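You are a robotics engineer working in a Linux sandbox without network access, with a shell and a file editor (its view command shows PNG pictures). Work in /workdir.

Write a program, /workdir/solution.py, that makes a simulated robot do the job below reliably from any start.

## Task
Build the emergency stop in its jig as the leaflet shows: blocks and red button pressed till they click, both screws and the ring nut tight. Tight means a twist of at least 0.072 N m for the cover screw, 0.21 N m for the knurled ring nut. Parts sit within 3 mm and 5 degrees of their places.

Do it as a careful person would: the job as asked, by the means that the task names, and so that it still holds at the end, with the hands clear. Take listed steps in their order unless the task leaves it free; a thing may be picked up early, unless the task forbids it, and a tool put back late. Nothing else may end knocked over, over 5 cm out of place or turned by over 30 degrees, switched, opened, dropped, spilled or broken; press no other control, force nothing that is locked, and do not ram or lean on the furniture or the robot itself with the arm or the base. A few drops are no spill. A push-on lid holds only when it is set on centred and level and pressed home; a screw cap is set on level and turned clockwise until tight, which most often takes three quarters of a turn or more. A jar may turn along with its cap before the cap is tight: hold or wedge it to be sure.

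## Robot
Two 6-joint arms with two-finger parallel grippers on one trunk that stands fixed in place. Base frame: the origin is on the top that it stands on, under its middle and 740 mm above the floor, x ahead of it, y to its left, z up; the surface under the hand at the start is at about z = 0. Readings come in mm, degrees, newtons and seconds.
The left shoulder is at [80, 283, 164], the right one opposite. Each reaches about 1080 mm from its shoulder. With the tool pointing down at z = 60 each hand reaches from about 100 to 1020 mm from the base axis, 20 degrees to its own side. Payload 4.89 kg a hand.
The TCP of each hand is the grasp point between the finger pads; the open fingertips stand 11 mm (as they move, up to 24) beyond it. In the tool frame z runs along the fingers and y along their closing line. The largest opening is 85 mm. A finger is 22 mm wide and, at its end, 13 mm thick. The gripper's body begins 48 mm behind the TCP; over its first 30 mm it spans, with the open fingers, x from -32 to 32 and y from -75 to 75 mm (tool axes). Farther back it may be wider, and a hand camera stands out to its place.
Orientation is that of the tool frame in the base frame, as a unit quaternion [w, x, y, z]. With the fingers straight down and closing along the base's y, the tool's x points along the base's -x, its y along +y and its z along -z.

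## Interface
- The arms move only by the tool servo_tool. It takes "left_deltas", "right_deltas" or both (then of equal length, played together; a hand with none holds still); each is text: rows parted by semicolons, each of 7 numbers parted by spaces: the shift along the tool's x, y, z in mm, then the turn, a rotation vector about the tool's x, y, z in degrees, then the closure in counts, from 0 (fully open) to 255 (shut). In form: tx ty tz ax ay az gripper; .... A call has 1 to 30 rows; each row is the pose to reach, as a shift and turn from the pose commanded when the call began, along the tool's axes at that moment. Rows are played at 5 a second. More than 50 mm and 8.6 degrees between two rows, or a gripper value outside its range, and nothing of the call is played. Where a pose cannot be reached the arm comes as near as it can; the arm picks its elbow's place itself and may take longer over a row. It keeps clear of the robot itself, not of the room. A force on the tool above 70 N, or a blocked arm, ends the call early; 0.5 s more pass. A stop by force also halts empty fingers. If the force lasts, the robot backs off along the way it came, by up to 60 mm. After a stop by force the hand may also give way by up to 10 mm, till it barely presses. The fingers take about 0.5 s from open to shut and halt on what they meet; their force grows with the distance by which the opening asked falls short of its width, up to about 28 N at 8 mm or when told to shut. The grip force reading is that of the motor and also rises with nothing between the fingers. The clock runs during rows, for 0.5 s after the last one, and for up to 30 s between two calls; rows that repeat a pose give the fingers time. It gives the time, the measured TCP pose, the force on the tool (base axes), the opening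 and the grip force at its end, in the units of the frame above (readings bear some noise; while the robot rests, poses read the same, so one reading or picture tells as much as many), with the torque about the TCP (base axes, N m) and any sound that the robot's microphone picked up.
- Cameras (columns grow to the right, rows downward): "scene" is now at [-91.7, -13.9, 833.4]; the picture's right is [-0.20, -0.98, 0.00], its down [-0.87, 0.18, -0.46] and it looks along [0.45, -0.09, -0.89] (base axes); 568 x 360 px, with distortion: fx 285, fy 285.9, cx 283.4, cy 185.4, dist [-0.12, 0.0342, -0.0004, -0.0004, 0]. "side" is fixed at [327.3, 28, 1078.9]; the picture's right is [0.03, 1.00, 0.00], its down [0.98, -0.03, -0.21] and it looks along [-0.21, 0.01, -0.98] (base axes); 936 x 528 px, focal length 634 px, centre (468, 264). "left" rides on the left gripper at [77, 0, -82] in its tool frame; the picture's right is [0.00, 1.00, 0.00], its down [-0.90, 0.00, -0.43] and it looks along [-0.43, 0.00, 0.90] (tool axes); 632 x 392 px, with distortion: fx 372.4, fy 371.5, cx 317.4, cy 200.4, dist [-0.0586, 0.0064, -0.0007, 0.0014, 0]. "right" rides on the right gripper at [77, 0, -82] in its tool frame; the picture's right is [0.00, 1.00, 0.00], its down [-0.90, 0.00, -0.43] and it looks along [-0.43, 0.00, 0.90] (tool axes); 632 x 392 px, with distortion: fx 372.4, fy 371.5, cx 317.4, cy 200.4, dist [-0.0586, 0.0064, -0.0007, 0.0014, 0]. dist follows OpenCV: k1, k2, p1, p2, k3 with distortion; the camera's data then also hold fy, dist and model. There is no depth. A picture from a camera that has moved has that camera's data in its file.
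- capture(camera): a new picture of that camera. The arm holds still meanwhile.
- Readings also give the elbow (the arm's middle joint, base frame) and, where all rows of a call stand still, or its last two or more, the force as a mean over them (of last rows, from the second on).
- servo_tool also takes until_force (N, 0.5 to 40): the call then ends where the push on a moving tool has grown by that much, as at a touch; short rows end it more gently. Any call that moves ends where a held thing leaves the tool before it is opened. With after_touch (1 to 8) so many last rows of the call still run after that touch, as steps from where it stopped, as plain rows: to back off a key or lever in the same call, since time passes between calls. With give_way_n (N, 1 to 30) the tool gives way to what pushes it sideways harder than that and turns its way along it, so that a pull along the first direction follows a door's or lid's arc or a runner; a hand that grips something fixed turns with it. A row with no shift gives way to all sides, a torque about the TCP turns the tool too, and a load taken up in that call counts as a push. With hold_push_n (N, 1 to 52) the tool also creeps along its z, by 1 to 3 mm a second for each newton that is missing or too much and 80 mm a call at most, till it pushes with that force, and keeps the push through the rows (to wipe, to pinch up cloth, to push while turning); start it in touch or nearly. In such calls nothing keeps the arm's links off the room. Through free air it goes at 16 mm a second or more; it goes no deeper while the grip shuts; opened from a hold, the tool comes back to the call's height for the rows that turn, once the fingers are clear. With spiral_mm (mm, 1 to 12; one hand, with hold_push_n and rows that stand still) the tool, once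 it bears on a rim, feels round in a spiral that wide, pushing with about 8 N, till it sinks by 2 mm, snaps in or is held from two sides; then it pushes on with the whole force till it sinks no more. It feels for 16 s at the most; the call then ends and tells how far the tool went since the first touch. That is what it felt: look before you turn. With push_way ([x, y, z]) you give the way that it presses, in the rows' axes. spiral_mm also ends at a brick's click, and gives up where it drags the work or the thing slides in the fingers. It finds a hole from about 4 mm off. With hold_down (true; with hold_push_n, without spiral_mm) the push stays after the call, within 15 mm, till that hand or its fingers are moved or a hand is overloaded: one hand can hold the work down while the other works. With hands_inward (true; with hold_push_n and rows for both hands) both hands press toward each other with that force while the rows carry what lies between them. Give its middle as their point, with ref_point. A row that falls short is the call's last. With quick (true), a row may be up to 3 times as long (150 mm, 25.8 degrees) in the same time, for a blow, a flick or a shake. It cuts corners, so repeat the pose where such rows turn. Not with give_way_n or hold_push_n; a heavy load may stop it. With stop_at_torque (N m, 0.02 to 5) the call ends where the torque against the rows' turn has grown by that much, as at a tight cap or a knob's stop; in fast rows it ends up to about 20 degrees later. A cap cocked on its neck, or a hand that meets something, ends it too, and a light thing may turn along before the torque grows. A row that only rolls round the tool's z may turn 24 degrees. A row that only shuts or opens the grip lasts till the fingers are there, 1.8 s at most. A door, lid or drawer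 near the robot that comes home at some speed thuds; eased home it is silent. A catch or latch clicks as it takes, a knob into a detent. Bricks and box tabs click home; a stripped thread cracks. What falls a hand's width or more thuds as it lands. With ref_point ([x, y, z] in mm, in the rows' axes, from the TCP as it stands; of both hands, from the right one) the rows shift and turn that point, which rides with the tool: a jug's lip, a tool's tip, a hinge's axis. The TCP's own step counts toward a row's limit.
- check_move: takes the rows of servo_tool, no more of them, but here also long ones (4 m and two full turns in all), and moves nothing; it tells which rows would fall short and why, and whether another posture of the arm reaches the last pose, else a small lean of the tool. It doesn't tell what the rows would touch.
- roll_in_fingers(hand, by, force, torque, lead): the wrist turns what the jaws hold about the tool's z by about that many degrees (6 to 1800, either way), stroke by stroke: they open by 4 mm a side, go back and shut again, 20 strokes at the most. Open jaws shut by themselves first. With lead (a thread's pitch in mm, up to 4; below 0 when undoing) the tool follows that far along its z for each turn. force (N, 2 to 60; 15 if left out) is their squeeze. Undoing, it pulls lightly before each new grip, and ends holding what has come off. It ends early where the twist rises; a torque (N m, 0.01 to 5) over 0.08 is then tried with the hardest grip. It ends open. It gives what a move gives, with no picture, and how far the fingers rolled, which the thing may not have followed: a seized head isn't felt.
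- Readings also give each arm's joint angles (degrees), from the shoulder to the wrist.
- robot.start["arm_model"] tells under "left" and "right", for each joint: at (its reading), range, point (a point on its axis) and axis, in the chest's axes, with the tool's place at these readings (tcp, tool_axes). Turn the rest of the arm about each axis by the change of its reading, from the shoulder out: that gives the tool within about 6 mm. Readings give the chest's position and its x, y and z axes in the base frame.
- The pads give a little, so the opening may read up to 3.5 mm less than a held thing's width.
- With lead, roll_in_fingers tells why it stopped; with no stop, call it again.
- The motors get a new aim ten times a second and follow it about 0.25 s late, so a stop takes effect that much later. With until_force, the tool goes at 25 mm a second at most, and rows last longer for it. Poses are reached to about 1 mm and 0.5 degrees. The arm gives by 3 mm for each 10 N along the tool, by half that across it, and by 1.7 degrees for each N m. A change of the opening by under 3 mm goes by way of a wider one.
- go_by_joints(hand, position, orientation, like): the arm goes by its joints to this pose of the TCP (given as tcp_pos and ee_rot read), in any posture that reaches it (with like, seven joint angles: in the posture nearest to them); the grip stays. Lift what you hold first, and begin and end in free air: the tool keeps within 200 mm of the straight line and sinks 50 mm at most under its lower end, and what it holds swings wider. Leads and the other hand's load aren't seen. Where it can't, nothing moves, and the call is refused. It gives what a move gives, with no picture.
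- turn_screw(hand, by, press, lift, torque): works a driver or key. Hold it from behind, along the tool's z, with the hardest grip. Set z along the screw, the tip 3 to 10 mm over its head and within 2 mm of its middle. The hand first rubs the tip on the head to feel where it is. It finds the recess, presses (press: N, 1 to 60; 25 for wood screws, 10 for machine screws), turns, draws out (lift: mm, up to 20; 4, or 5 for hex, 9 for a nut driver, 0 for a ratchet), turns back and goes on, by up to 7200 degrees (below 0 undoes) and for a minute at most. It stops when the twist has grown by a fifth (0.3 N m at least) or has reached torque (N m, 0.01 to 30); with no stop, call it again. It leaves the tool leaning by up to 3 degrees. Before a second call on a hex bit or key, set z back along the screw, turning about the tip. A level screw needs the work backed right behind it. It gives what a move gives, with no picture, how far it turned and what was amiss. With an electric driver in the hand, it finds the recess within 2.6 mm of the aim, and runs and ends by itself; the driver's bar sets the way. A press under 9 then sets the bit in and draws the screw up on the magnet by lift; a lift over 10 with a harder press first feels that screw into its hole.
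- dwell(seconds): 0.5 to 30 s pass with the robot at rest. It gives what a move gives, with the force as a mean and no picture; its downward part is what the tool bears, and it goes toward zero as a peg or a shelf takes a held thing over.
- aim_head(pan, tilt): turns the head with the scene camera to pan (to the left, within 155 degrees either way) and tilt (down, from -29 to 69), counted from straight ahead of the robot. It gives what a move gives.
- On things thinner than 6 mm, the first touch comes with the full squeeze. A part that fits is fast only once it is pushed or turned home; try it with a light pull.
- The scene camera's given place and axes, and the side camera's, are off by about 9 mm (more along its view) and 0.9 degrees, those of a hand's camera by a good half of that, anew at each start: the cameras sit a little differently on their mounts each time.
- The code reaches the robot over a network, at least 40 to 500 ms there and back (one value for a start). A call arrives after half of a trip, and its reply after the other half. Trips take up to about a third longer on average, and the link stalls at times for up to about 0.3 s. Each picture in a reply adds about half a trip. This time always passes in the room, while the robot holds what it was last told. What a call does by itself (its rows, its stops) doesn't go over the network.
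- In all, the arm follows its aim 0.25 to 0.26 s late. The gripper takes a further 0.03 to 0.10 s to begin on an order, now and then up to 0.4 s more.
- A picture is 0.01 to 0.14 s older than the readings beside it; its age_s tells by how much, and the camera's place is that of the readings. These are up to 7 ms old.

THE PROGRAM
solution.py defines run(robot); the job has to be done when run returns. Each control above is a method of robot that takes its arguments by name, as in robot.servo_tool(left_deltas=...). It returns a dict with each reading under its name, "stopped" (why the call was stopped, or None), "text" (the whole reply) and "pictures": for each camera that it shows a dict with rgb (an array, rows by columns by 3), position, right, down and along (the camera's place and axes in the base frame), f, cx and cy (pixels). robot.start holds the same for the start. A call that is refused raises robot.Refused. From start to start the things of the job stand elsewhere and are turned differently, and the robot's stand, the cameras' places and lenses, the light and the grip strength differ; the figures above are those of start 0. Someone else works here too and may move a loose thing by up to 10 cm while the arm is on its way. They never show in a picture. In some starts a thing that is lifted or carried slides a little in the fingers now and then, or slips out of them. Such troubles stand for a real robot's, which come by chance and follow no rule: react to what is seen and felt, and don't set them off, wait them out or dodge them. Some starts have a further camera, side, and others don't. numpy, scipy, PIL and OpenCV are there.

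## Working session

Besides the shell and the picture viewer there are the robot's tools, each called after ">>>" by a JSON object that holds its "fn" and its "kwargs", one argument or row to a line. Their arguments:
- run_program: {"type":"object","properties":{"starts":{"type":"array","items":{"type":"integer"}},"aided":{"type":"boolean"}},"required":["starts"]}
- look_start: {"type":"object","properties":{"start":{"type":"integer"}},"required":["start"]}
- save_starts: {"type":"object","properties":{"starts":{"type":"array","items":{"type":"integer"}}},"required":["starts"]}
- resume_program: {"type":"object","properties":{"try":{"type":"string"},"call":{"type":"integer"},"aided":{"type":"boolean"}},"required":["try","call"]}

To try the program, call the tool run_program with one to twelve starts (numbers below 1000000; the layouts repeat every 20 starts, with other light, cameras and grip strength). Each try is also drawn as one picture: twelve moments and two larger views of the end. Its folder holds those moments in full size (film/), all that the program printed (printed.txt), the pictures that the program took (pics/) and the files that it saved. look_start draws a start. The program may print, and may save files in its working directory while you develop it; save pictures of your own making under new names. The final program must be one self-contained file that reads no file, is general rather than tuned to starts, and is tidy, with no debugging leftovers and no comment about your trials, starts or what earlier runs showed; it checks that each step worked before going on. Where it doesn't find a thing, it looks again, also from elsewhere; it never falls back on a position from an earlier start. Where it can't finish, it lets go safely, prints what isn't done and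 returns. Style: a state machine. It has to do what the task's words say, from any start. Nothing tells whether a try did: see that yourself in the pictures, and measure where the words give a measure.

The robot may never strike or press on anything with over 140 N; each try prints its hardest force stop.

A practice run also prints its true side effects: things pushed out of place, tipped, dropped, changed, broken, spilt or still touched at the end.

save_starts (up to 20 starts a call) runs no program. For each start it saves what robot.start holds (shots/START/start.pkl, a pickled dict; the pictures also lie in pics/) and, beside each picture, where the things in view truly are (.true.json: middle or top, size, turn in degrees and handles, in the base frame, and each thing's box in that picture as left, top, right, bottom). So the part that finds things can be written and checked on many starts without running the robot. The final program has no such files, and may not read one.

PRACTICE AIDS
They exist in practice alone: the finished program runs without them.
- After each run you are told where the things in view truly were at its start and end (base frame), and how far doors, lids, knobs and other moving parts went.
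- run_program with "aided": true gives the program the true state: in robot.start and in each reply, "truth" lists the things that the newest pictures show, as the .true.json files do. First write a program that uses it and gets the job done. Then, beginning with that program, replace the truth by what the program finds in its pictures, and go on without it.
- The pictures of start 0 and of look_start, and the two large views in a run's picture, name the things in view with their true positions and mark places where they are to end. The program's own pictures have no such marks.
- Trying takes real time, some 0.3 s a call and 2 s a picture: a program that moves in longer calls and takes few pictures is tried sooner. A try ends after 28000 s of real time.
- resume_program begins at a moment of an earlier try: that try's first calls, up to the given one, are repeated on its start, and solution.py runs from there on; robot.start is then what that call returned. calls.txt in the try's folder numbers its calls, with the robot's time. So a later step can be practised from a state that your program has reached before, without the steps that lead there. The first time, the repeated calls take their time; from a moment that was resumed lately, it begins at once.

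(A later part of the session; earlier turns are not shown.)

```bash
cd /workdir && cat src/c_kin.py src/d_vision.py | tail -c +29501; cat src/e_motion.py
```

```text
# ------------------------------------------------------------------ motion

FREE_GAP = 14.0     # kept from things on the way between two places
PARKED_GAP = 40.0   # kept between the arms on top of what the robot itself asks for
TIME_LIMIT = 2700.0


@dataclass(eq=False)
class Load:
    """A thing in the fingers, its pose in the tool frame and its width."""
    thing: Thing
    pose: Pose
    width: float
    end: Pose = None        # the tool's pose where the thing is to go
    before: object = None   # the load as the other hand had it, if it was passed on


def tool_spheres(opening, load=None):
    spheres = gripper_spheres(opening)
    if load is None:
        return spheres
    centres, radii = load.thing.shape.spheres
    return join([spheres, (load.pose.apply(centres), radii)])


def arms_gap(a, b, between_hands=25.0):
    """By how much two arms (sphere groups) are farther apart than the robot asks for."""
    links_a, links_b = join(a[:3]), join(b[:3])
    return np.min([gap(links_a, links_b) - 48, gap(links_a, b[3]) - 25,
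                   gap(a[3], links_b) - 25, gap(a[3], b[3]) - between_hands], axis=0)


class Arm:
    """One arm: its readings, the pose it was last sent to (aim), and its moves."""

    def __init__(self, rig, hand):
        self.rig, self.hand = rig, hand
        start = rig.readings
        self.base = np.add(start["arm_model"][hand]["point"][0], start["chest position"])
        self.aim, self.aim_doubt = self.pose, 1.0
        self.mount = self.pose.inv() @ camera_pose(start["pictures"][hand])
        self.opening, self.load = 85.0, None

    def read(self, name):
        return np.array(self.rig.readings[f"{self.hand}_{name}"], float)

    @property
    def pose(self):
        return Pose(self.read("tcp_pos"), Rotation.from_quat(np.roll(self.read("ee_rot"), -1)).as_matrix())

    @property
    def force(self):
        return self.read("contact_force")

    @property
    def width(self):
        return float(self.read("width"))

    @property
    def partner(self):
        return self.rig.arms[OTHER[self.hand]]

    # What the arm takes up, and how much room it has.

    def skeleton(self, poses):
        return Skeleton(self.hand, self.base, np.array([q.p for q in poses]), np.array([q.R for q in poses]))

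    def tool(self):
        return tool_spheres(max(self.width, self.opening), self.load)

    def body(self, poses=None, tool=None):
        return self.skeleton(poses or [self.pose]).spheres(tool or self.tool())

    def own_room(self, poses, tool):
        """By how much each gap to the arm itself, the mast and the walls exceeds its least (poses x kinds)."""
        bones = self.skeleton(poses)
        upper, fore, wrist, hand = bones.spheres(tool)
        centres, radii = whole = join([upper, fore, wrist, hand])
        walls = np.minimum(centres - ROOM[0], ROOM[1] - centres).min(-1) - radii
        post = column(self.partner.base)
        return np.c_[np.where(bones.reachable, 500, -500), gap(wrist, upper) - 45, gap(hand, upper) - 22,
                     gap(hand, fore) - 10, gap(whole, MAST) - 12, gap(hand, post) - 25,
                     gap(join([fore, wrist]), post) - 48, walls[:, len(upper[1]):].min(1)]

    def bench_room(self, poses, tool, without=()):
        """The least gap to the bench and the things on it, for each pose."""
        centres, radii = spheres = join(self.body(poses, tool)[1:])
        lowest = (centres[..., 2] - radii).min(1)
        gaps = [lowest - self.rig.floor]
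        for thing in self.rig.standing():
            if thing not in without and thing.top + 60 > lowest.min():
                gaps.append(thing.gap(spheres) - thing.doubt)
        return np.min(gaps, axis=0)

    def room(self, poses, tool):
        return np.c_[self.own_room(poses, tool), self.bench_room(poses, tool) - FREE_GAP,
                     arms_gap(self.body(poses, tool), self.partner.body())]

    def stations(self, heights, roll):
        """Upright poses round the arm's base, with its last joint at this angle."""
        spots = [pointing_down(self.base * (1 - UP) + radius * toward(angle) + z * UP)
                 for z in heights for radius in (290, 390, 490, 590) for angle in range(-140, 141, 20)]
        return [pointing_down(q.p, heading + roll) for q, heading in zip(spots, self.skeleton(spots).heading)]

    def lookouts(self, target, distance, aside=0.0):
        """Roomy poses from which the camera sees the target that far ahead (and aside), nearest first."""
        poses = [pointing_down(0 * UP, yaw, lean) for lean in (0, -15, 15) for yaw in range(0, 360, 30)]
        poses = [q.shifted(target - (q @ self.mount).apply([aside, -0.06 * distance, distance])) for q in poses]
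        tool = self.tool()
        room = np.c_[self.own_room(poses, tool), self.bench_room(poses, tool) - FREE_GAP].min(1)
        costs = [self.aim.angle_to(q) + 10 * (180 - q.tilt) + 8 * max(30 - r, 0) for q, r in zip(poses, room)]
        return [poses[i] for i in np.argsort(costs) if room[i] > 5]

    def view_of(self, picture):
        links = [(c[0], r) for c, r in self.body()[:3] + self.partner.body()]
        feet = beads(self.base * (1 - UP), self.partner.base * (1 - UP), 64, 2)
        return View(picture, self, join(links + [feet, MAST, MAST_BAR.spheres()]))

    def look(self):
        return self.view_of(self.rig.call("capture", camera=self.hand)["pictures"][self.hand])

    # Paths.

    def between(self, a, b, step, angle=8.0):
        """Poses after a up to b, turning the way that the last joint can go."""
        bones = self.skeleton([a, b])
        leans, yaws = [swing(-UP, q.R[:, 2]) for q in (a, b)], []
        for q, lean, rough in zip((a, b), leans, bones.heading + bones.roll):
            yaws.append(rough + wrap(bearing((turn(-lean) @ q.R @ DOWNWARD)[:, 0]) - rough))
        count = max(1, math.ceil(norm(b.p - a.p) / step),
                    math.ceil((norm(leans[1] - leans[0]) + abs(yaws[1] - yaws[0])) / angle))
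        share = np.arange(1, count + 1)[:, None] / count
        axes = turn(leans[0] + share * (leans[1] - leans[0])) @ turn((yaws[0] + share * (yaws[1] - yaws[0])) * UP)
        return [Pose(p, R @ DOWNWARD) for p, R in zip(a.p + share * (b.p - a.p), axes)]

    def route(self, goal, tool):
        """The corners of a clear way to the goal: a lazy search over a grid of stations."""
        ends = [self.aim, goal]
        end_room = self.room(ends, tool)
        if end_room[1].min() < -FREE_GAP:
            raise Blocked(f"the {self.hand} arm has no room at its goal")
        lifts = [(end.at_height(z), np.minimum(room, 0)) for end, room in zip(ends, end_room)
                 for z in (end.p[2] + 40, 200, 270, 340, 430, 540, 650) if z > end.p[2]]
        rolls = np.clip(self.skeleton(ends).roll, -150, 150)
        grid = [q for roll in rolls for q in self.stations((220, 340, 480, 650), roll)]
        nodes = ends + [q for q, _ in lifts] + grid
        room = self.room(nodes, tool)
        least = np.vstack([end_room] + [r for _, r in lifts] + [0 * room[-len(grid):]])
        keep = np.flatnonzero((room >= np.minimum(least, 0) - 1).all(1))
        nodes, least = [nodes[i] for i in keep], np.minimum(room[keep], 0) - 1.5
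        bones = self.skeleton(nodes)
        places = np.c_[bones.p, 1.5 * bones.roll, 2 * bones.heading, 100 * bones.R[:, :, 2]]
        costs, clear = norm(places[:, None] - places) + 60, set()
        for _ in range(400):
            before = dijkstra(costs, indices=1, return_predecessors=True)[1]
            way = [0]
            while way[-1] not in (1, -9999):
                way.append(before[way[-1]])
            if way[-1] != 1:
                break
            for i, j in zip(way, way[1:]):
                if (i, j) not in clear:
                    poses = [nodes[i]] + self.between(nodes[i], nodes[j], 16, 6)
                    if (np.abs(np.diff(self.skeleton(poses).roll)).max() > 40
                            or (self.room(poses, tool) < np.minimum(least[i], least[j])).any()):
                        costs[i, j] = costs[j, i] = 0
                        break
                    clear.add((i, j))
            else:
                return [nodes[i] for i in way]
        raise Blocked(f"the {self.hand} arm finds no clear way")

    # Moves.

    def rows(self, poses):
        closure = int(round(np.clip(3 * (85 - self.opening), 0, 255)))
        steps = [self.aim.inv() @ q for q in poses]
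        return "; ".join(" ".join(f"{v:.2f}" for v in (*d.p, *rotvec_of(d.R))) + f" {closure}" for d in steps)

    def send(self, poses, **options):
        """Plays one call's worth of poses; tells whether it was stopped on the way."""
        reply = self.rig.call("servo_tool", **{f"{self.hand}_deltas": self.rows(poses)}, **options)
        goal, here = poses[-1], self.pose
        self.aim_doubt += 0.02 + (norm(goal.p - self.aim.p) / 200) ** 2
        stopped = bool(reply["stopped"]) or "out of reach" in reply["text"]
        if stopped or "hold_push_n" in options:
            self.take_aim()
        elif norm(self.force) < 2:
            trust = self.aim_doubt / (self.aim_doubt + 1)
            self.aim_doubt *= 1 - trust
            self.aim = goal.turned(trust * rotvec_of(here.R @ goal.R.T)).shifted(trust * (here.p - goal.p))
        else:
            self.aim = goal
        self.check_load()
        return stopped

    def take_aim(self):
        """After a call that steered by itself: the aim is the pose without the arm's give."""
        here = self.pose
        give = here.R.T @ self.force * vec(0.15, 0.15, 0.3) * (norm(self.force) > 2)
        self.aim, self.aim_doubt = here.shifted(-here.R @ give), 2.0

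    def check_load(self):
        if self.load and self.opening == 0 and self.width < 0.35 * self.load.width:
            thing, self.load = self.load.thing, None
            thing.lose(self.pose.p)
            raise Dropped(f"the {thing.name} has left the {self.hand} hand")

    def play(self, poses, **options):
        while poses:
            count = 1
            while count < min(30, len(poses)) and self.aim.angle_to(poses[count]) < 165:
                count += 1
            if self.send(poses[:count], **options):
                return True
            poses = poses[count:]
        return False

    def line(self, goal, step=25.0, rest=0):
        """Straight to the goal, through free air."""
        if self.play(self.between(self.aim, goal, step) + [goal] * rest):
            raise Blocked(f"the {self.hand} arm was stopped short of its goal")

    def touch(self, goal, force=3.0, step=4.0):
        """Slowly toward the goal; tells whether something was met first."""
        return self.play(self.between(self.aim, goal, step), until_force=force)

    def settle(self, goal, within=0.8):
        """To the goal, correcting until the reading agrees with it."""
        if norm(self.aim.p - goal.p) > 1 or self.aim.angle_to(goal) > 0.5:
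            self.line(goal, 10)
        for _ in range(6):
            error = self.pose.p - goal.p
            if norm(error) < within:
                break
            self.line(self.aim.shifted(-0.6 * error))

    def go(self, goal):
        """To the goal by a clear way."""
        self.follow(self.route(goal, self.tool()))

    def follow(self, corners):
        poses = [q for a, b in zip(corners, corners[1:]) for q in self.between(a, b, 32 if self.load else 45)]
        if self.play(poses + corners[-1:] * 2):
            raise Blocked(f"the {self.hand} arm was stopped on its way")

    def travel(self, goal, onward=()):
        """To the goal, once the other arm has left room there and at the onward poses."""
        self.make_room([goal, *onward])
        try:
            corners = self.route(goal, self.tool())
        except Blocked:
            over = [end.at_height(max(end.p[2], 270)) for end in (self.aim, goal)]
            self.make_room([goal, *onward, *over, *self.between(*over, 150, 60)])
            corners = self.route(goal, self.tool())
        self.follow(corners)

    def draw_up(self, z):
        """Straight up to this height, yielding sideways so that a wedged load does not lift what it is in."""
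        if norm(self.force[:2]) < 2:
            return self.line(self.aim.at_height(z), 6)
        self.play(self.between(self.aim, self.aim.at_height(z), 2), give_way_n=1.5)
        self.take_aim()
        self.line(self.aim.at_height(z), 6)

    def back_off(self, distance):
        self.line(self.aim.shifted(-distance * self.aim.R[:, 2]))

    def open(self, opening):
        self.opening = opening
        self.send([self.aim] * 3)

    def parking(self, body):
        """Where this arm can stand clear of the other one's body (at several poses), best first."""
        spots = self.stations((430, 650), float(np.clip(self.skeleton([self.aim]).roll[0], -120, 120)))
        tool = self.tool()
        fits = np.c_[self.own_room(spots, tool), self.bench_room(spots, tool) - 2 * FREE_GAP].min(1) > 5
        spots = [self.aim] + [q for q, ok in zip(spots, fits) if ok]
        (centres, radii), *rest = self.body(spots, tool)
        fixed = len(column(self.base)[1])
        mine = [(centres[:, fixed:], radii[fixed:]), *rest]
        gaps = np.min([arms_gap(mine, [(c[i], r) for c, r in body]) for i in range(len(body[0][0]))], axis=0)
        costs = np.array([norm(q.p - self.aim.p) for q in spots]) - 20 * np.minimum(gaps, 2 * PARKED_GAP)
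        if gaps[0] > PARKED_GAP:
            costs[0] = -np.inf
        return [(spots[i], gaps[i]) for i in np.argsort(costs) if gaps[i] > 0]

    def make_room(self, poses):
        """Parks the other arm where it leaves room for this one at these poses."""
        other = self.partner
        for attempt in range(2):
            for spot, _ in other.parking(self.body([self.aim] + poses))[:4]:
                if spot is other.aim or succeeds(other.go, spot):
                    return
            if attempt == 0 and not any(succeeds(self.go, q) for q, _ in self.parking(other.body())[1:4]):
                break
        raise Blocked(f"the {other.hand} arm cannot get out of the way")


def succeeds(move, *arguments):
    try:
        move(*arguments)
    except Blocked:
        return False
    return True


class Rig:
    """The robot, its latest readings and what is known of the bench."""

    def __init__(self, robot, things):
        self.robot, self.readings, self.things = robot, dict(robot.start), things
        self.floor = 300.0      # the hands stay above this until the bench has been seen
        self.clicks, self.deadline = 0, self.readings["t"] + TIME_LIMIT
        self.arms = {hand: Arm(self, hand) for hand in SIDE}

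    def call(self, control, **arguments):
        if self.readings["t"] > self.deadline:
            self.deadline = math.inf
            raise OutOfTime
        try:
            reply = getattr(self.robot, control)(**arguments)
        except self.robot.Refused as refusal:
            raise Blocked(f"{control} was refused: {refusal}") from refusal
        self.readings.update(reply)
        self.clicks += any(sound in str(reply.get("heard")) for sound in ("snap", "click"))
        return reply

    def standing(self):
        """The things whose place is known and that are in no hand."""
        held = [arm.load.thing for arm in self.arms.values() if arm.load]
        return [t for t in self.things if t.pose is not None and t not in held]
```

```bash
cd /workdir && cat src/f_grips.py src/g_scout.py
```

```text
# ------------------------------------------------------------------- grips

HOVER = 75.0        # the hand looks at a thing from this far behind its grip
STAND_OFF = 85.0    # from this far back a hand closes in on a thing in the other one
SPARE = 18.0        # so much wider than a thing the fingers open, where there is room
LEANS = (0, 8, -8, 16, -16, 28, -28, 45, -45, 55, -55)


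@dataclass
class Pinch:
    """Where the pads close on a shape."""
    point: tuple
    width: float
    depth: float            # how far beyond the TCP that point then lies
    axis: int = None        # the shape's axis along which they close; None if it is round
    cost: float = 0.0


PINCHES = {
    CONTACT: [Pinch((0, y, 33), 32, 16, 0) for y in (5, -5)]    # off the middle, to spare its neighbour
    + [Pinch((x, 0, 33), 14, 17, 1, 45 + 0.8 * abs(x)) for x in (0, 8, -8)],
    TERMINAL: [Pinch((0, y, 33), 38, 15.5, 0, 0.8 * abs(y)) for y in (0, 4, -4)]
    + [Pinch((x, 0, 33), 12, 17, 1, 45 + 0.8 * abs(x)) for x in (0, 10, -10)],
    COVER: [Pinch((x, 0, 22), 58, 10, 1, 0.8 * abs(x)) for x in (0, 12, -12, 25, -25)],
    SCREW: [Pinch((0, 0, 42), 9, 13)],
    RING: [Pinch((0, 0, 2), 54, 17.5)],
    NUT: [Pinch((0, 0, 6.5), 32, 19)],
    BUTTON: [Pinch((0, 0, 28), 40, 15.5)],
    DRIVER: [Pinch((0, 0, 140), 31.5, 11), Pinch((0, 0, 132), 30.5, 11, cost=25),   # the handle has six sides
             Pinch((0, 0, 112), 24, 12, cost=60)],
}
PINCHES_LYING = {       # these leave the usual place free for the other hand
    CONTACT: [Pinch((0, 0, 9), 32, 16, 0, 10), Pinch((0, 0, 9), 14, 17, 1, 10)],
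    TERMINAL: [Pinch((0, 0, 9), 38, 15.5, 0, 10), Pinch((0, 0, 9), 12, 17, 1, 10)],
    COVER: [Pinch((40 * sx, 0, 17), 58, 10, 1, 10) for sx in BOTH]
    + [Pinch((44 * sx, 12 * sy, 17), 34, 12, 2, 10) for sx in BOTH for sy in BOTH],
    SCREW: [Pinch((0, 0, 14), 4.8, 21, cost=10), Pinch((0, 0, 6), 4.8, 21, cost=40)]
    + [Pinch((0, y, 22), 44, 19, 2, 80 + 2 * abs(y)) for y in (0, 6, -6)],
    DRIVER: [Pinch((0, 0, 86), 5.8, 16, cost=110), Pinch((0, 0, 180), 31.5, 11, cost=110)],
}


@dataclass(eq=False)
class Grip:
    """One way to take a thing, and the tool's pose where the thing is to go."""
    tool: Pose
    width: float
    opening: float
    cost: float
    arm: Arm = None
    end: Pose = None

    @property
    def hover(self):
        return self.tool.shifted(-HOVER * self.tool.R[:, 2])


def lean_of(tool):
    return 180 - tool.tilt


def closing_lines(thing, pinch):
    """The directions along which the jaws can close on the thing, as level as it allows."""
    if pinch.axis is None and abs(thing.pose.R[2, 2]) > 0.99:
        return [toward(thing.pose.yaw + angle) for angle in range(0, 360, 15)]
    line = unit(np.cross(UP, thing.pose.R[:, 2])) if pinch.axis is None else thing.pose.R[:, pinch.axis]
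    return [line, -line] if abs(line[2]) < 0.7 else []


def grips_on(thing):
    grips = []
    for pinch in PINCHES[thing.shape] + PINCHES_LYING.get(thing.shape, []) * thing.lying:
        tips = [(x, y * (pinch.width / 2 + 16), fingertip(pinch.width)) for x in (-11, 11) for y in BOTH]
        for line, lean in itertools.product(closing_lines(thing, pinch), LEANS):
            tool = pointing_down(thing.pose.apply(pinch.point), bearing(line) - 90, lean)
            tool = tool.turned(swing(tool.R[:, 1], line))
            tool = tool.shifted(-pinch.depth * tool.R[:, 2])
            lift = max(0.0, thing.ground + 1.5 - tool.apply(tips)[:, 2].min())
            cost = pinch.cost + 1.5 * lean_of(tool) + 3 * lift
            if lift < fingertip(pinch.width) - pinch.depth + 11:
                grips += [Grip(tool.raised(lift), pinch.width, pinch.width + spare, cost + extra)
                          for spare, extra in ((SPARE, 0), (SPARE / 2, 20))]
    return grips


def strain(arm, poses, tool, without=()):
    """A cost for each pose: infinite where the arm cannot stand, small where it has ample room."""
    own, bench = arm.own_room(poses, tool).min(1), arm.bench_room(poses, tool, without)
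    bar = MAST_BAR.gap(*arm.body(poses, tool)[3])
    cost = np.maximum(25 - own, 0) + 2 * np.maximum(6 - bench, 0) + 0.5 * np.clip(-bar, 0, 30)
    return np.where((own > 0) & (bench > 0), cost, np.inf)


def crowding(arm, poses, tool):
    """A cost for the room that the other arm can leave to this one at these poses."""
    gaps = [g for _, g in arm.partner.parking(arm.body(poses, tool))]
    return max(0.0, PARKED_GAP - max(gaps)) if gaps else np.inf


def reachable_grips(arms, thing, grips):
    """The grips that one of the arms can take, cheapest first."""
    found = []
    for arm, opening in itertools.product(arms, {g.opening for g in grips}):
        some, tool = [g for g in grips if g.opening == opening], tool_spheres(opening)
        costs = np.max([strain(arm, [g.tool.shifted(-back * g.tool.R[:, 2]) for g in some], tool, [thing])
                        for back in (0, 25, HOVER)], axis=0)
        fits = thing.gap(arm.body([g.tool for g in some], tool)[3]) > 0
        found += [replace(g, arm=arm, cost=g.cost + cost + 0.02 * norm(g.tool.p - arm.aim.p))
                  for g, cost, ok in zip(some, costs, fits) if ok and cost < np.inf]
    return sorted(found, key=lambda g: g.cost)


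def sweep_strain(arm, poses, tool, without=()):
    """A cost for the room that the hand has to roll both ways from each pose."""
    return np.sum([np.minimum(strain(arm, [q.turned(angle * UP) for q in poses], tool, without), 40)
                   for angle in (-90, -45, 45, 90)], axis=0)


def ending_at(seats, sweeping=False):
    """A function that gives the best tool pose that brings a load to one of the seats (pose, cost), and its cost."""
    def ending(arm, load):
        ends = [(seat @ load.pose.inv(), cost) for seat, cost in seats]
        ends = [(end, cost) for end, cost in ends if lean_of(end) < 60]
        if not ends:
            return None, np.inf
        poses, tool = [end for end, _ in ends], tool_spheres(load.width + 8)
        costs = np.max([strain(arm, [q.raised(h) for q in poses], tool, [load.thing]) for h in (0, 60)], axis=0)
        costs += np.minimum(strain(arm, poses, tool_spheres(load.width - 2), [load.thing]), 60)
        costs += [cost + 1.5 * lean_of(end) for end, cost in ends]
        if sweeping:
            costs += 0.3 * sweep_strain(arm, poses, tool, [load.thing])
        return poses[np.argmin(costs)], costs.min()
    return ending


def choose_grip(arms, thing, ending, shunned=()):
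    """The cheapest way to take the thing and bring it to its end, or None."""
    best, first = None, np.inf
    for grip in reachable_grips(arms, thing, grips_on(thing)):
        if best and (grip.cost > best.cost - 10 or grip.cost > first + 45):
            break
        if any(g.arm is grip.arm and g.tool.angle_to(grip.tool) < 12 for g in shunned):
            continue
        end, cost = ending(grip.arm, Load(thing, grip.tool.inv() @ thing.pose, grip.width))
        cost += grip.cost
        if cost < (best.cost if best else np.inf):
            cost += crowding(grip.arm, [grip.tool, grip.hover], tool_spheres(grip.opening))
            cost += crowding(grip.arm, [end, end.raised(60)], tool_spheres(grip.opening))
            if cost < (best.cost if best else np.inf):
                first, best = min(first, grip.cost), replace(grip, end=end, cost=cost)
    return best


def upright_holds(arm, thing, ending):
    """The ways (load, cost) in which the arm could hold the thing from above and bring it to its end."""
    model, holds = replace(thing, pose=upright(z=100), ground=0.0), []
    for grip in grips_on(model):
        if grip.cost < 1 and abs(wrap(grip.tool.yaw, 90)) < 1:
            load = Load(thing, grip.tool.inv() @ model.pose, grip.width)
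            load.end, cost = ending(arm, load)
            holds += [(load, cost)] if cost < np.inf else []
    return holds


def hands_gap(one, other):
    """The least gap between two hands that hold a thing like this, while either of them is open."""
    apart, gaps = one.pose @ other.pose.inv(), []
    for a, b in ((SPARE, 0), (0, SPARE)):
        centres, radii = gripper_spheres(other.width + b)
        gaps.append(gap(gripper_spheres(one.width + a), (apart.apply(centres), radii)))
    return min(gaps)


def meeting(giver, load, hold):
    """A hand's best pose for passing its load on (hold: as the other hand is to have it), and its cost."""
    taker, apart = giver.partner, hold.pose @ load.pose.inv()
    if hands_gap(load, hold) < 0 or abs(apart.R[2, 2]) > 0.9:
        return None, np.inf
    across, up = unit(UP - apart.R[:, 2]), -unit(UP + apart.R[:, 2])
    taking = [Pose(vec(x, y, z), turn((yaw - 90 * SIDE[taker.hand]) * UP) @ [across, np.cross(up, across), up])
              for x in (220, 300, 380) for y in (-90, 0, 90) for z in (170, 260, 340) for yaw in (0, 30, -30)]
    giving, tools = [q @ apart for q in taking], [tool_spheres(held.width + SPARE) for held in (hold, load)]
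    costs = np.array([0.03 * norm(q.p - giver.aim.p) + 2 * max(lean_of(q) - 50, 0) for q in giving])
    for arm, poses, tool in zip((taker, giver), (taking, giving), tools):
        costs += np.max([strain(arm, [q.shifted(-back * q.R[:, 2]) for q in poses], tool, [load.thing])
                         for back in (0, STAND_OFF)], axis=0)
    room = np.minimum(arms_gap(taker.body(taking, tools[0]), giver.body(giving, tools[1]), -np.inf),
                      giver.bench_room(giving, tool_spheres(load.width, load), [load.thing]) - 2 * FREE_GAP)
    costs += np.where(room > 5, 3 * np.maximum(12 - room, 0), np.inf)
    return giving[np.argmin(costs)], costs.min()


def best_meeting(giver, load, holds):
    """Among the other hand's holds (load, cost): the giver's pose, the cost and the hold that suit best."""
    best = None, np.inf, None
    for hold, extra in holds[giver.partner]:
        pose, cost = meeting(giver, load, hold)
        cost += extra + 4 * max(5 - hands_gap(load, hold), 0)
        if cost < best[1]:
            best = pose, cost, hold
    return best


def turning_poses(arm, point, tool, without=()):
    """Upright poses at the point from which the hand can roll, with their costs, best first."""
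    poses = [pointing_down(point, yaw) for yaw in range(0, 360, 15)]
    costs = np.max([strain(arm, [q.raised(h) for q in poses], tool, without) for h in (0, 50)], axis=0)
    costs += sweep_strain(arm, poses, tool, without) + [0.03 * arm.aim.angle_to(q) for q in poses]
    costs += 100 * (np.abs(arm.skeleton(poses).roll) > ROLL_LIMIT - 94)
    costs += 0.1 * norm(point - arm.aim.p) + crowding(arm, [poses[np.argmin(costs)]], tool)
    return [(poses[i], costs[i]) for i in np.argsort(costs) if costs[i] < np.inf]


def home_seats(thing):
    """Seats (pose, cost) at the place where the thing was first picked up."""
    return [(thing.home @ upright(yaw=spin), 0.0) for spin in range(0, 360, int(thing.shape.period) or 15)]


def resting_places(rig, thing, tilt):
    """Seats (pose, cost) with this tilt at the roomiest places on the bench, among the arms and the other things."""
    others = [t for t in rig.standing() if t is not thing]
    bases = np.array([arm.base * (1 - UP) for arm in rig.arms.values()])
    outline = np.vstack([bases] + [t.pose.apply(t.shape.corners) for t in others if t.shape is not LEAFLET])
    hull = cv2.convexHull(outline[:, :2].astype(np.float32))
    spots = np.array([(x, y, 20.0) for x in range(-100, 500, 20) for y in range(-400, 401, 20)
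                      if cv2.pointPolygonTest(hull, (x, y), True) > 15])
    dots = spots[:, None], np.zeros(1)
    room = np.min([t.gap(dots) for t in others] + [gap(dots, MAST) - 30, gap(dots, (bases, np.full(2, 170)))], axis=0)
    rests = [resting(thing.shape, turn(tilt) @ turn(spin * UP)) for spin in range(0, 360, 180 if thing.shape.period else 90)]
    return [(upright(*spots[i, :2], 0, yaw) @ rest, max(80 - room[i], 0))
            for i in np.argsort(-room)[:16:4] for yaw in range(0, 360, 45) for rest in rests]


# ----------------------------------------------------------------- looking

OVERVIEWS = ((230, 190, 180), (230, 190, 0), (200, 300, 90), (330, 120, -90), (150, 120, 135), (380, 260, -135))
CALIBRATION_VIEWS = ((210, 0), (250, 60), (200, -30), (260, -70), (190, 25), (230, -10), (280, 40), (220, 50))


class Scout:
    """Finds the things on the bench with the hands' cameras."""

    def __init__(self, rig):
        self.rig = rig
        self.mistakes = []      # finds that did not hold, as things

    def free_arms(self):
        return [arm for arm in self.rig.arms.values() if not arm.load]

    @staticmethod
    def look_from(arm, pose):
        """The view from this pose, as a list that is empty if the arm cannot get there."""
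        arm.opening = 85.0
        return [arm.look()] if succeeds(arm.travel, pose) else []

    def overviews(self):
        """Views of the bench from high up, each from another place."""
        for (x, y, yaw), arm in itertools.product(OVERVIEWS, self.free_arms()):
            side = SIDE[arm.hand]
            yield from self.look_from(arm, pointing_down([x, side * y, 480], side * yaw))

    def closeups(self, point, distances=(210, 300), sides=2):
        """Views of a point from several distances and sides."""
        for distance in distances:
            options = [(arm, pose) for arm in sorted(self.free_arms(), key=lambda a: norm(a.aim.p - point))
                       for pose in arm.lookouts(point, distance)]
            used = []
            for arm, pose in options:
                if len(used) < sides and all(pose.angle_to(q) > 80 for q in used):
                    used.append(pose)
                    yield from self.look_from(arm, pose)

    def finder(self, view, thing):
        return Finder(view, thing.shape, [t for t in self.rig.standing() if t is not thing])

    def credible(self, thing, finds):
        """Those of the finds that may be the thing, best first."""
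        wrong = [t for t in self.mistakes if t.shape is thing.shape]
        finds = [f for f in finds if f.credible(thing.shape) and not any(
            norm(f.pose.apply(t.shape.middle) - t.middle) < 8 and abs(f.pose.R[2] @ t.pose.R[2]) > 0.9 for t in wrong)]
        return sorted(finds, key=lambda f: -f.score)

    def finds(self, views, thing, near=None):
        return self.credible(thing, [find for view in views for find in self.finder(view, thing).finds(near)])

    def disbelieve(self, thing):
        self.mistakes.append(replace(thing))
        thing.pose = None

    def spot(self, views, thing, near=None):
        """Gives the thing the pose of its best find, if there is one."""
        finds = self.finds(views, thing, near)
        if finds:
            thing.pose, thing.ground, thing.doubt = finds[0].pose, finds[0].ground, 2.0
        return bool(finds)

    def locate(self, thing):
        """Looks for a thing: where it was last, then over the whole bench, then place by place."""
        places = [vec(x, y, 0) for x in (130, 290, 0) for y in (0, -190, 190, -380, 380)]
        for view in itertools.chain(() if thing.trail is None else self.closeups(thing.trail), self.overviews(),
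                                    *[self.closeups(place, (280,), 1) for place in places]):
            while self.spot([view], thing):
                if self.examine(thing):
                    return
        self.mistakes = []
        raise Failed(f"the {thing.name} is nowhere to be seen")

    def examine(self, thing):
        """Looks closely from several sides how the thing rests; tells whether it is there."""
        finders = [self.finder(view, thing) for view in self.closeups(thing.middle, (230,), 3)]
        finds = self.joint_finds(finders, thing)
        if finders and not finds:
            self.disbelieve(thing)
            return False
        if finds:
            thing.pose, thing.ground = finds[0].pose, finds[0].ground
        thing.doubt = 1.0
        return True

    def joint_finds(self, finders, thing):
        """The credible poses near the thing's own that fit all the finders' views, best first."""
        middle, shape = thing.middle, thing.shape
        rough = [(finder, find) for finder in finders for find in finder.finds(middle, 110) + [finder.again(thing)]
                 if find.overlap > 0.4 and norm(find.pose.apply(shape.middle) - middle) < 50]
        flat = [replace(f, pose=f.pose.turned(yaw * UP, f.pose.apply(shape.middle)), likely=min(f.likely, 0))
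                for _, f in rough if f.overlap > 0.6
                for yaw in range(0, 360, 90 if shape.period and f.pose.tilt > 5 else 360)]
        finds = [seen_by_all(finders, find) for find in flat]
        if len(finders) > 1 and self.close_to_others(thing):
            finds += leaning_finds(finders, rough)
        return self.credible(thing, finds)

    def close_to_others(self, thing):
        return any(thing.touches(other, 15) for other in self.rig.standing() if other is not thing)

    def confirm(self, view, thing):
        """Measures a thing in a close view; one that is not there loses its pose."""
        before, middle, finder = thing.pose, thing.middle, self.finder(view, thing)
        finds = self.credible(thing, finder.finds(middle) + [finder.again(thing)])
        if not finds:
            return thing.lose(middle)
        find = max(finds, key=lambda f: f.score + 0.3 * (norm(f.pose.apply(thing.shape.middle) - middle) < 20))
        thing.pose, thing.ground, thing.doubt = likest(find.pose, before, thing.shape), find.ground, 1.0

    def neighbour_moved(self, view, target):
        """Follows the loose things round the target; tells whether one of them has been moved."""
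        moved = False
        for thing in self.rig.standing():
            if thing is not target and thing.loose and norm(thing.middle - target.middle) < 200:
                finds = self.finds([view], thing, thing.middle)
                shifts = [norm(f.pose.apply(thing.shape.middle) - thing.middle) for f in finds]
                if finds and min(shifts) > 15 and finds[0].overlap > 0.8 and finds[0].agreement > 0.7:
                    thing.pose, thing.ground, moved = finds[0].pose, finds[0].ground, True
        return moved

    def calibrate(self, arm, jig):
        """Finds the camera's place on the hand from views of the jig.  Gives the jig's pose and,
        for each way round that the case may lie, its pose and agreement."""
        views, rough = [], []
        for distance, aside in CALIBRATION_VIEWS:
            poses = arm.lookouts(jig.middle, distance, aside)
            poses.sort(key=lambda q: -min([80] + [q.angle_to(view.tool) for view in views]))
            for view in itertools.islice((v for q in poses[:3] for v in self.look_from(arm, q)), 1):
                for find in Finder(view, JIG, []).finds(jig.pose.p, 60)[:1]:
                    views.append(view)
                    rough.append(likest(find.pose, jig.pose, JIG))
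            if len(views) >= 5:
                fits = [calibrate(arm, views, rough, jig.pose, jig.pose.turned(yaw * UP)) for yaw in (0, 180)]
                mount, pose, _, agreements = max(fits, key=lambda fit: fit[3][1].mean())
                if agreements[0].mean() > 0.6 and agreements[1].mean() > 0.7:
                    arm.mount = mount
                    return pose, [(fit[2], fit[3][1].mean()) for fit in fits]
        raise Failed(f"the {arm.hand} camera's views of the jig do not agree")


def likest(pose, other, shape):
    """Among the poses in which the shape looks the same, the one that is turned most like the other."""
    if shape.period == 0 and pose.tilt < 5 and other.tilt < 5:
        return Pose(pose.p, other.R)
    twins = [pose] + [pose @ upright(yaw=180)] * (shape.period == 180)
    return min(twins, key=other.angle_to)
```

```bash
cd /workdir && cat src/h_hands.py src/i_driver.py
```

```text
# ---------------------------------------------------------------- handling

@dataclass
class Seat:
    """Where a part goes, in the case's frame, and what it meets on the way there."""
    pose: Pose
    rim: float              # it bears this far above the seat if it misses the opening
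    hover: float            # from this far above the seat it is lined up
    push: float             # how hard it is pressed in
    clicks: bool = False
    thread: float = 0.0     # it stops this far above the seat till it is screwed down
    slack: float = 2.5      # within this of its stop it counts as in


def scatter(count, pitch=0.6):
    """Level offsets that spread evenly round an aim, nearest first."""
    return [pitch * math.sqrt(k) * toward(137.5 * k) for k in range(count)]


class Hands:
    """Takes things, sets them down and fits them into the case."""

    def __init__(self, rig, scout, case):
        self.rig, self.scout, self.case = rig, scout, case

    def take(self, thing, ending):
        """Picks the thing up so that it can be brought to its end; gives the arm, or None if there is no grip."""
        shunned = []
        for _ in range(8):
            if thing.pose is None:
                self.scout.locate(thing)
            grip, planned = choose_grip(self.scout.free_arms(), thing, ending, shunned), thing.pose
            if grip is None:
                if thing.doubt <= 1:
                    return None
                self.scout.examine(thing)
                continue
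            arm = grip.arm
            arm.opening = grip.opening
            if not succeeds(arm.travel, grip.hover, [grip.tool]):
                shunned.append(grip)
                continue
            view = arm.look()
            self.scout.confirm(view, thing)
            if (thing.pose is None or norm(thing.middle - planned.apply(thing.shape.middle)) > 5
                    or thing.pose.angle_to(planned) > 8 or self.scout.neighbour_moved(view, thing)):
                continue
            if self.grasp(thing, replace(grip, tool=thing.pose @ planned.inv() @ grip.tool)):
                return arm
            shunned.append(grip)
        raise Failed(f"the {thing.name} could not be picked up")

    def grasp(self, thing, grip):
        """From the hover down to the thing and up again with it; tells whether it is in the hand."""
        arm, thing.home = grip.arm, thing.home or thing.pose
        if self.close_on(arm, grip.tool, Load(thing, grip.tool.inv() @ thing.pose, grip.width, grip.end)):
            arm.line(arm.aim.raised(45), 10)
            return True
        arm.open(grip.opening)
        arm.line(grip.hover)
        return False

    @staticmethod
    def close_on(arm, tool, load):
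        """Feels its way to the tool pose and shuts; tells whether the fingers have met the load."""
        if arm.touch(tool, 4):
            return False
        arm.settle(tool)
        miss = tool.inv().apply(arm.pose.p) * (1, 0, 1)
        arm.open(0)
        if not -3.5 < arm.width - load.width < 2.5:
            return False
        arm.load = replace(load, pose=load.pose.shifted(-miss), width=arm.width)
        return True

    def fetch(self, thing, ending, holds=None):
        """Gets the thing into a hand that can bring it to its end, and gives that arm.  A thing that lies is
        passed from hand to hand (holds: how each may have it then); one that rests badly is first moved."""
        for _ in range(4):
            if thing.pose is None:
                self.scout.locate(thing)
            if thing.lying:
                holds = holds or {arm: upright_holds(arm, thing, ending) for arm in self.rig.arms.values()}
                arm = self.take(thing, lambda arm, load: best_meeting(arm, load, holds)[:2])
                if arm:
                    return self.pass_on(arm, holds)
            arm = ending and self.take(thing, ending)
            if arm:
                return arm
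            arms = (self.take(thing, ending_at(resting_places(self.rig, thing, tilt))) for tilt in RESTS[thing.shape])
            arm = next(filter(None, arms), None)
            if arm is None:
                break
            self.set_down(arm, arm.load.end @ arm.load.pose)
            thing.ground, thing.doubt = 0.0, 2.0
            self.scout.examine(thing)
        if thing.pose is not None:
            self.scout.disbelieve(thing)
        raise Failed(f"no hand can bring the {thing.name} to its place")

    def pass_on(self, giver, holds):
        """Passes the load to the other hand and gives that arm."""
        taker, load = giver.partner, giver.load
        pose, _, hold = best_meeting(giver, load, holds)
        if hold is None:
            raise Failed(f"the hands find no place to pass the {load.thing.name} on")
        taker.opening = hold.width + SPARE
        giver.travel(pose)
        self.measure_load(giver)
        away = np.sign(hold.pose.inv().p[2] - load.pose.inv().p[2])
        shifted = [replace(hold, pose=hold.pose @ upright(z=-away * z), before=load) for z in range(0, 13, 2)]
        hold = next((h for h in shifted if hands_gap(load, h) > 2), shifted[0])
        tool = giver.pose @ load.pose @ hold.pose.inv()
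        back = tool.shifted(-STAND_OFF * tool.R[:, 2])
        taker.go(back)
        if not self.close_on(taker, tool, hold):
            taker.open(hold.width + SPARE)
            taker.line(back)
            raise Failed(f"the {load.thing.name} could not be passed from hand to hand")
        giver.load = None
        giver.open(load.width + SPARE)
        giver.back_off(STAND_OFF)
        taker.open(0)
        return taker

    @staticmethod
    def measure_load(arm, in_doubt=False):
        """Looks how the thing sits in the fingers; gives the view.
        A screw's tip is easily mistaken for a hole behind it, so it is searched for only in doubt."""
        view, load = arm.look(), arm.load
        arm.check_load()
        load.pose = fit_held(view, load.thing.shape, load.pose, in_doubt or load.thing.shape is not SCREW)[0]
        return view

    def set_down(self, arm, pose):
        """Brings the load to this pose, lowers it till it bears and lets go."""
        arm.travel((pose @ arm.load.pose.inv()).raised(45))
        self.measure_load(arm)
        end = pose @ arm.load.pose.inv()
        if not arm.touch(end.raised(8)):
            arm.touch(end.raised(-4), step=1.5)
        self.let_go(arm)

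    def put_away(self, arm):
        """Sets the load down where it was first found, or else at a free place."""
        thing = arm.load.thing
        places = [(q, 200 + cost) for tilt in RESTS[thing.shape] for q, cost in resting_places(self.rig, thing, tilt)]
        end, cost = ending_at(home_seats(thing) + places)(arm, arm.load)
        if cost == np.inf:
            raise Failed(f"there is no place to set the {thing.name} down")
        self.set_down(arm, end @ arm.load.pose)

    @staticmethod
    def let_go(arm, back=50.0):
        load, arm.load = arm.load, None
        load.thing.pose = arm.pose @ load.pose
        arm.open(load.width + 9)
        arm.back_off(back)

    def assembly(self):
        """The shape of the case with what has been fitted to it."""
        shape = CASE
        for part in self.rig.things:
            if part.fitted:
                shape = shape.carrying(part.shape, self.case.pose.inv() @ part.pose)
        return shape

    def line_up(self, arm, in_doubt=False):
        """Measures the load and the case in one picture; gives the case's pose as this hand sees it."""
        view, load = self.measure_load(arm, in_doubt), arm.load
        held = Thing(load.thing.name, load.thing.shape, view.tool @ load.pose)
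        sighting = Sighting(view, self.assembly(), lambda x: (view.pose, slid(self.case.pose, x)), [held])
        x, agreement = best_fit(sighting, (0.4, 0.4, 0.3), [np.zeros(3)])
        return slid(self.case.pose, x) if agreement > 0.4 else self.case.pose

    def insert(self, arm, seat, place):
        """Lowers the load into its seat (place: the seat's pose, turned the way that the hand holds it).
        Where it bears on the rim, it is lifted and tried a little aside."""
        arm.travel((self.case.pose @ place @ arm.load.pose.inv()).raised(seat.hover))
        for attempt in range(5):
            end = self.line_up(arm, attempt > 2) @ place @ arm.load.pose.inv()
            arm.line(end.raised(seat.hover))
            clear = end.raised(seat.rim + 3)
            if arm.touch(clear):
                clear = clear.at_height(arm.aim.p[2] + 3)
            for offset in scatter(8, 0.6 + 0.15 * attempt):
                arm.line(clear.shifted(offset))
                if self.press_in(arm, seat, end.p[2] + seat.thread):
                    return
                arm.draw_up(clear.p[2])
            arm.line(arm.aim.at_height(end.p[2] + seat.hover), 6)
        raise Failed(f"the {arm.load.thing.name} does not go into its place")

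    def press_in(self, arm, seat, bottom):
        """Presses the load straight down, harder once it is past the rim; tells whether it has got down."""
        clicks = self.rig.clicks
        for push in (seat.push, 2 * seat.push):
            arm.touch(arm.aim.at_height(bottom - 3 - 0.4 * push), push, 1.5)
            height = arm.pose.p[2] - bottom
            if height + seat.thread > seat.rim - 2.5 or (self.rig.clicks > clicks if seat.clicks else height < 2.5):
                break
        return height < seat.slack or (seat.clicks and self.rig.clicks > clicks)

    def press_home(self, block):
        """Presses on a block's top with the fingertips, which leave its plunger and its neighbours free."""
        opening = 12.0
        point = block.pose.apply(40 * UP) + 2.5 * unit((block.pose.p - self.case.pose.p) * (1 - UP))
        tools = [(pointing_down(point + (fingertip(opening) + 5) * UP, block.pose.yaw + side + askew), abs(askew))
                 for side in (90, -90) for askew in (0, 8, -8, 20, -20)]
        grips = reachable_grips(self.scout.free_arms(), block, [Grip(q, opening, opening, 5 * a) for q, a in tools])
        for grip in sorted(grips, key=lambda g: g.cost + 0.05 * g.arm.aim.angle_to(g.tool))[:4]:
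            arm, over = grip.arm, grip.tool.raised(20)
            arm.opening = opening
            if norm(arm.aim.p - over.p) < 30 and arm.aim.angle_to(over) < 30 or succeeds(arm.travel, over):
                arm.settle(over)
                arm.touch(grip.tool)
                arm.touch(grip.tool.raised(-16), 18, 1.5)
                height = arm.pose.p[2] - fingertip(opening) - point[2]
                arm.line(over, 10)
                if abs(height) < 1.8:
                    return
        raise Failed(f"the {block.name} could not be pressed home")

    def stand_over(self, point, opening):
        """Brings an open hand upright to the point, with room to roll; gives the arm and its pose."""
        tool = tool_spheres(opening)
        options = [(cost, arm, pose) for arm in self.scout.free_arms()
                   for pose, cost in turning_poses(arm, point, tool)[:2]]
        for _, arm, pose in sorted(options, key=lambda option: option[0]):
            arm.opening = opening
            if succeeds(arm.travel, pose.raised(45), [pose.turned(a * UP) for a in (-90, 0, 90)]):
                if not arm.touch(pose.raised(3), 4):
                    return arm, pose
                arm.line(pose.raised(45))
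        raise Failed("no hand can stand upright over the thread")

    def screw_down(self, part, point, width, pitch, angle, torque):
        """Rolls a screw or nut down with the fingers, by that angle at the most;
        tells whether the twist has twice stopped them at the same place."""
        arm, pose = self.stand_over(point, width + 10)
        rolled, stops = 0.0, []
        for _ in range(20):
            if rolled > angle - 10 or len(stops) == 2:
                break
            arm.settle(pose)
            reply = self.rig.call("roll_in_fingers", hand=arm.hand, by=min(360.0, angle - rolled),
                                  force=15, torque=torque, lead=pitch)
            arm.take_aim()
            arm.open(width + 10)
            rolled += reply["fingers rolled"]
            stops = stops[:reply["fingers rolled"] < 45] + [reply["stopped"]] * bool(reply["stopped"])
        arm.line(pose.raised(55))
        if stops and "nothing" in stops[-1] and rolled < 360:
            raise Missing(part)
        return len(stops) == 2 and "twist" in stops[-1]


# ------------------------------------------------------------- screwdriver

FROM_BEHIND = Pose(vec(0, 0, 181.5), np.diag([1.0, -1.0, -1.0]))     # the driver in the hand that works it
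HANDLE = 33.0
SCREW_TWIST = 0.135
STROKES = 10


class Screwdriver:
    """One hand lifts the driver from the bench, the other takes it from behind and works it."""

    def __init__(self, hands, thing, heads):
        self.hands, self.rig, self.thing, self.heads = hands, hands.rig, thing, heads
        self.length = None      # from the working hand's TCP to the tip

    @property
    def holder(self):
        return next((arm for arm in self.rig.arms.values() if arm.load and arm.load.thing is self.thing), None)

    def hold(self):
        """Gets the driver into the hand that is to work it; gives that arm."""
        if self.holder is None:
            holds = {}
            for arm in self.rig.arms.values():
                options = [turning_poses(arm, head + FROM_BEHIND.p, tool_spheres(HANDLE)) for head in self.heads]
                cost = 0.2 * sum(o[0][1] for o in options) if all(options) else np.inf
                holds[arm] = [(Load(self.thing, FROM_BEHIND, HANDLE), cost)]
            self.length = self.hands.fetch(self.thing, None, holds).load.pose.p[2]
        return self.holder

    def put_back(self):
        """Lays the driver down where it was found."""
        driver, scout = self.thing, self.hands.scout
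        for _ in range(3):
            arm = self.holder
            if arm is None:
                if driver.pose is None:
                    scout.locate(driver)
                if driver.at_home:
                    return
                arm = self.hands.fetch(driver, ending_at(home_seats(driver)))
            elif arm.load.pose.R[2, 2] < -0.9:
                arm = self.hands.pass_on(arm, {arm.partner: self.holds_for_home(arm.partner) + [(arm.load.before, 90)]})
            self.hands.put_away(arm)
            scout.confirm(arm.look(), driver)
        raise Failed("the screwdriver does not stay in its place")

    def holds_for_home(self, arm):
        """The ways (load, cost) in which the arm could hold the driver to lay it down at its place."""
        model = replace(self.thing, pose=self.thing.home)
        grips, holds = reachable_grips([arm], model, grips_on(model)), []
        for width in {grip.width for grip in grips}:
            for grip in [g for g in grips if g.width == width][:4]:
                holds += [(Load(self.thing, grip.tool.inv() @ model.pose @ upright(yaw=spin), width), grip.cost)
                          for spin in range(0, 360, 90)]
        return holds

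    def effort(self, arm):
        """The clockwise twist that the hand gives and the weight that it bears, as means of several readings."""
        readings = []
        for _ in range(5):
            self.rig.call("dwell", seconds=0.5)
            readings.append((arm.read("wrist_torque")[2], -arm.force[2]))
        return np.mean(readings, axis=0)

    def keep_length(self, arm):
        """A picture tells the tip's direction better than its distance: moves it along the line of sight."""
        pose, eye = arm.load.pose, arm.mount.p
        tip = eye + (pose.p - eye) * (self.length - eye[2]) / (pose.p[2] - eye[2])
        arm.load.pose = Pose(tip, turn(swing(pose.p, tip)) @ pose.R)

    def tighten(self, head):
        """Turns a screw (head: the top of its head, in the case's frame) till it is tight."""
        arm, case = self.hold(), self.hands.case

        def tool_at(point, yaw):
            """The pose with the tip at the point and the TCP right above it."""
            tip = arm.load.pose.p
            return pointing_down(point + norm(tip) * UP, yaw) @ Pose(0 * UP, turn(swing(tip, UP)))

        options = turning_poses(arm, case.pose.apply(head) + FROM_BEHIND.p, tool_spheres(HANDLE))
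        if not options:
            raise Failed("the driver cannot be brought over the screw")
        yaw = options[0][0].yaw + 180
        arm.travel(tool_at(case.pose.apply(head) + 26 * UP, yaw + 50), [options[0][0].turned(-90 * UP)])
        idle = self.effort(arm)
        for offset in scatter(STROKES, 0.4):
            point = self.hands.line_up(arm).apply(head) + offset
            self.keep_length(arm)
            arm.touch(tool_at(point + 16 * UP, yaw + 50))
            if arm.touch(arm.aim.raised(-28), 3, 1.5):
                self.length = arm.pose.p[2] - point[2] - 1
                self.keep_length(arm)
                tight = self.turn(arm, idle[0])
                self.draw_out(arm, idle[1])
                if tight:
                    return
            arm.line(arm.aim.raised(14))
            arm.line(tool_at(point + 22 * UP, yaw + 50))
        raise Failed("the driver gets no hold in the screw")

    def turn(self, arm, idle):
        """With the tip on the head: presses and turns clockwise; tells whether the twist has got there."""
        pressing = {"hold_push_n": 9, "push_way": list(-arm.aim.R[2])}
        start, slack = arm.aim, True
        stroke = min(138.0, arm.skeleton([start]).roll[0] + ROLL_LIMIT - 4)
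        for _ in range(25):
            steps = np.arange(2.0, min(61 if slack else 5, stroke - start.angle_to(arm.aim)), 2)
            if not len(steps) or norm((arm.aim.p - start.p)[:2]) > 8:
                break
            options = {"stop_at_torque": 0.07} if slack else {}
            slack &= not arm.send([arm.aim.turned(-a * UP) for a in steps], **pressing, **options)
            stuck = "out of reach" in self.rig.readings["text"]
            twist = self.effort(arm)[0] - idle
            slack &= twist < 0.05
            if twist > SCREW_TWIST or stuck:
                return twist > SCREW_TWIST
        return False

    def draw_out(self, arm, idle):
        """Lifts the tip out of the recess; a tip that is still twisted sticks and would take the case along."""
        low = arm.pose
        for _ in range(4):
            low = low.turned(3 * UP)
            arm.line(low, 6, rest=1)
            arm.line(low.raised(6), 2)
            if self.effort(arm)[1] < idle + 1:
                return
            arm.touch(low, 6, 1.5)
        raise Failed("the driver sticks in the screw")
```

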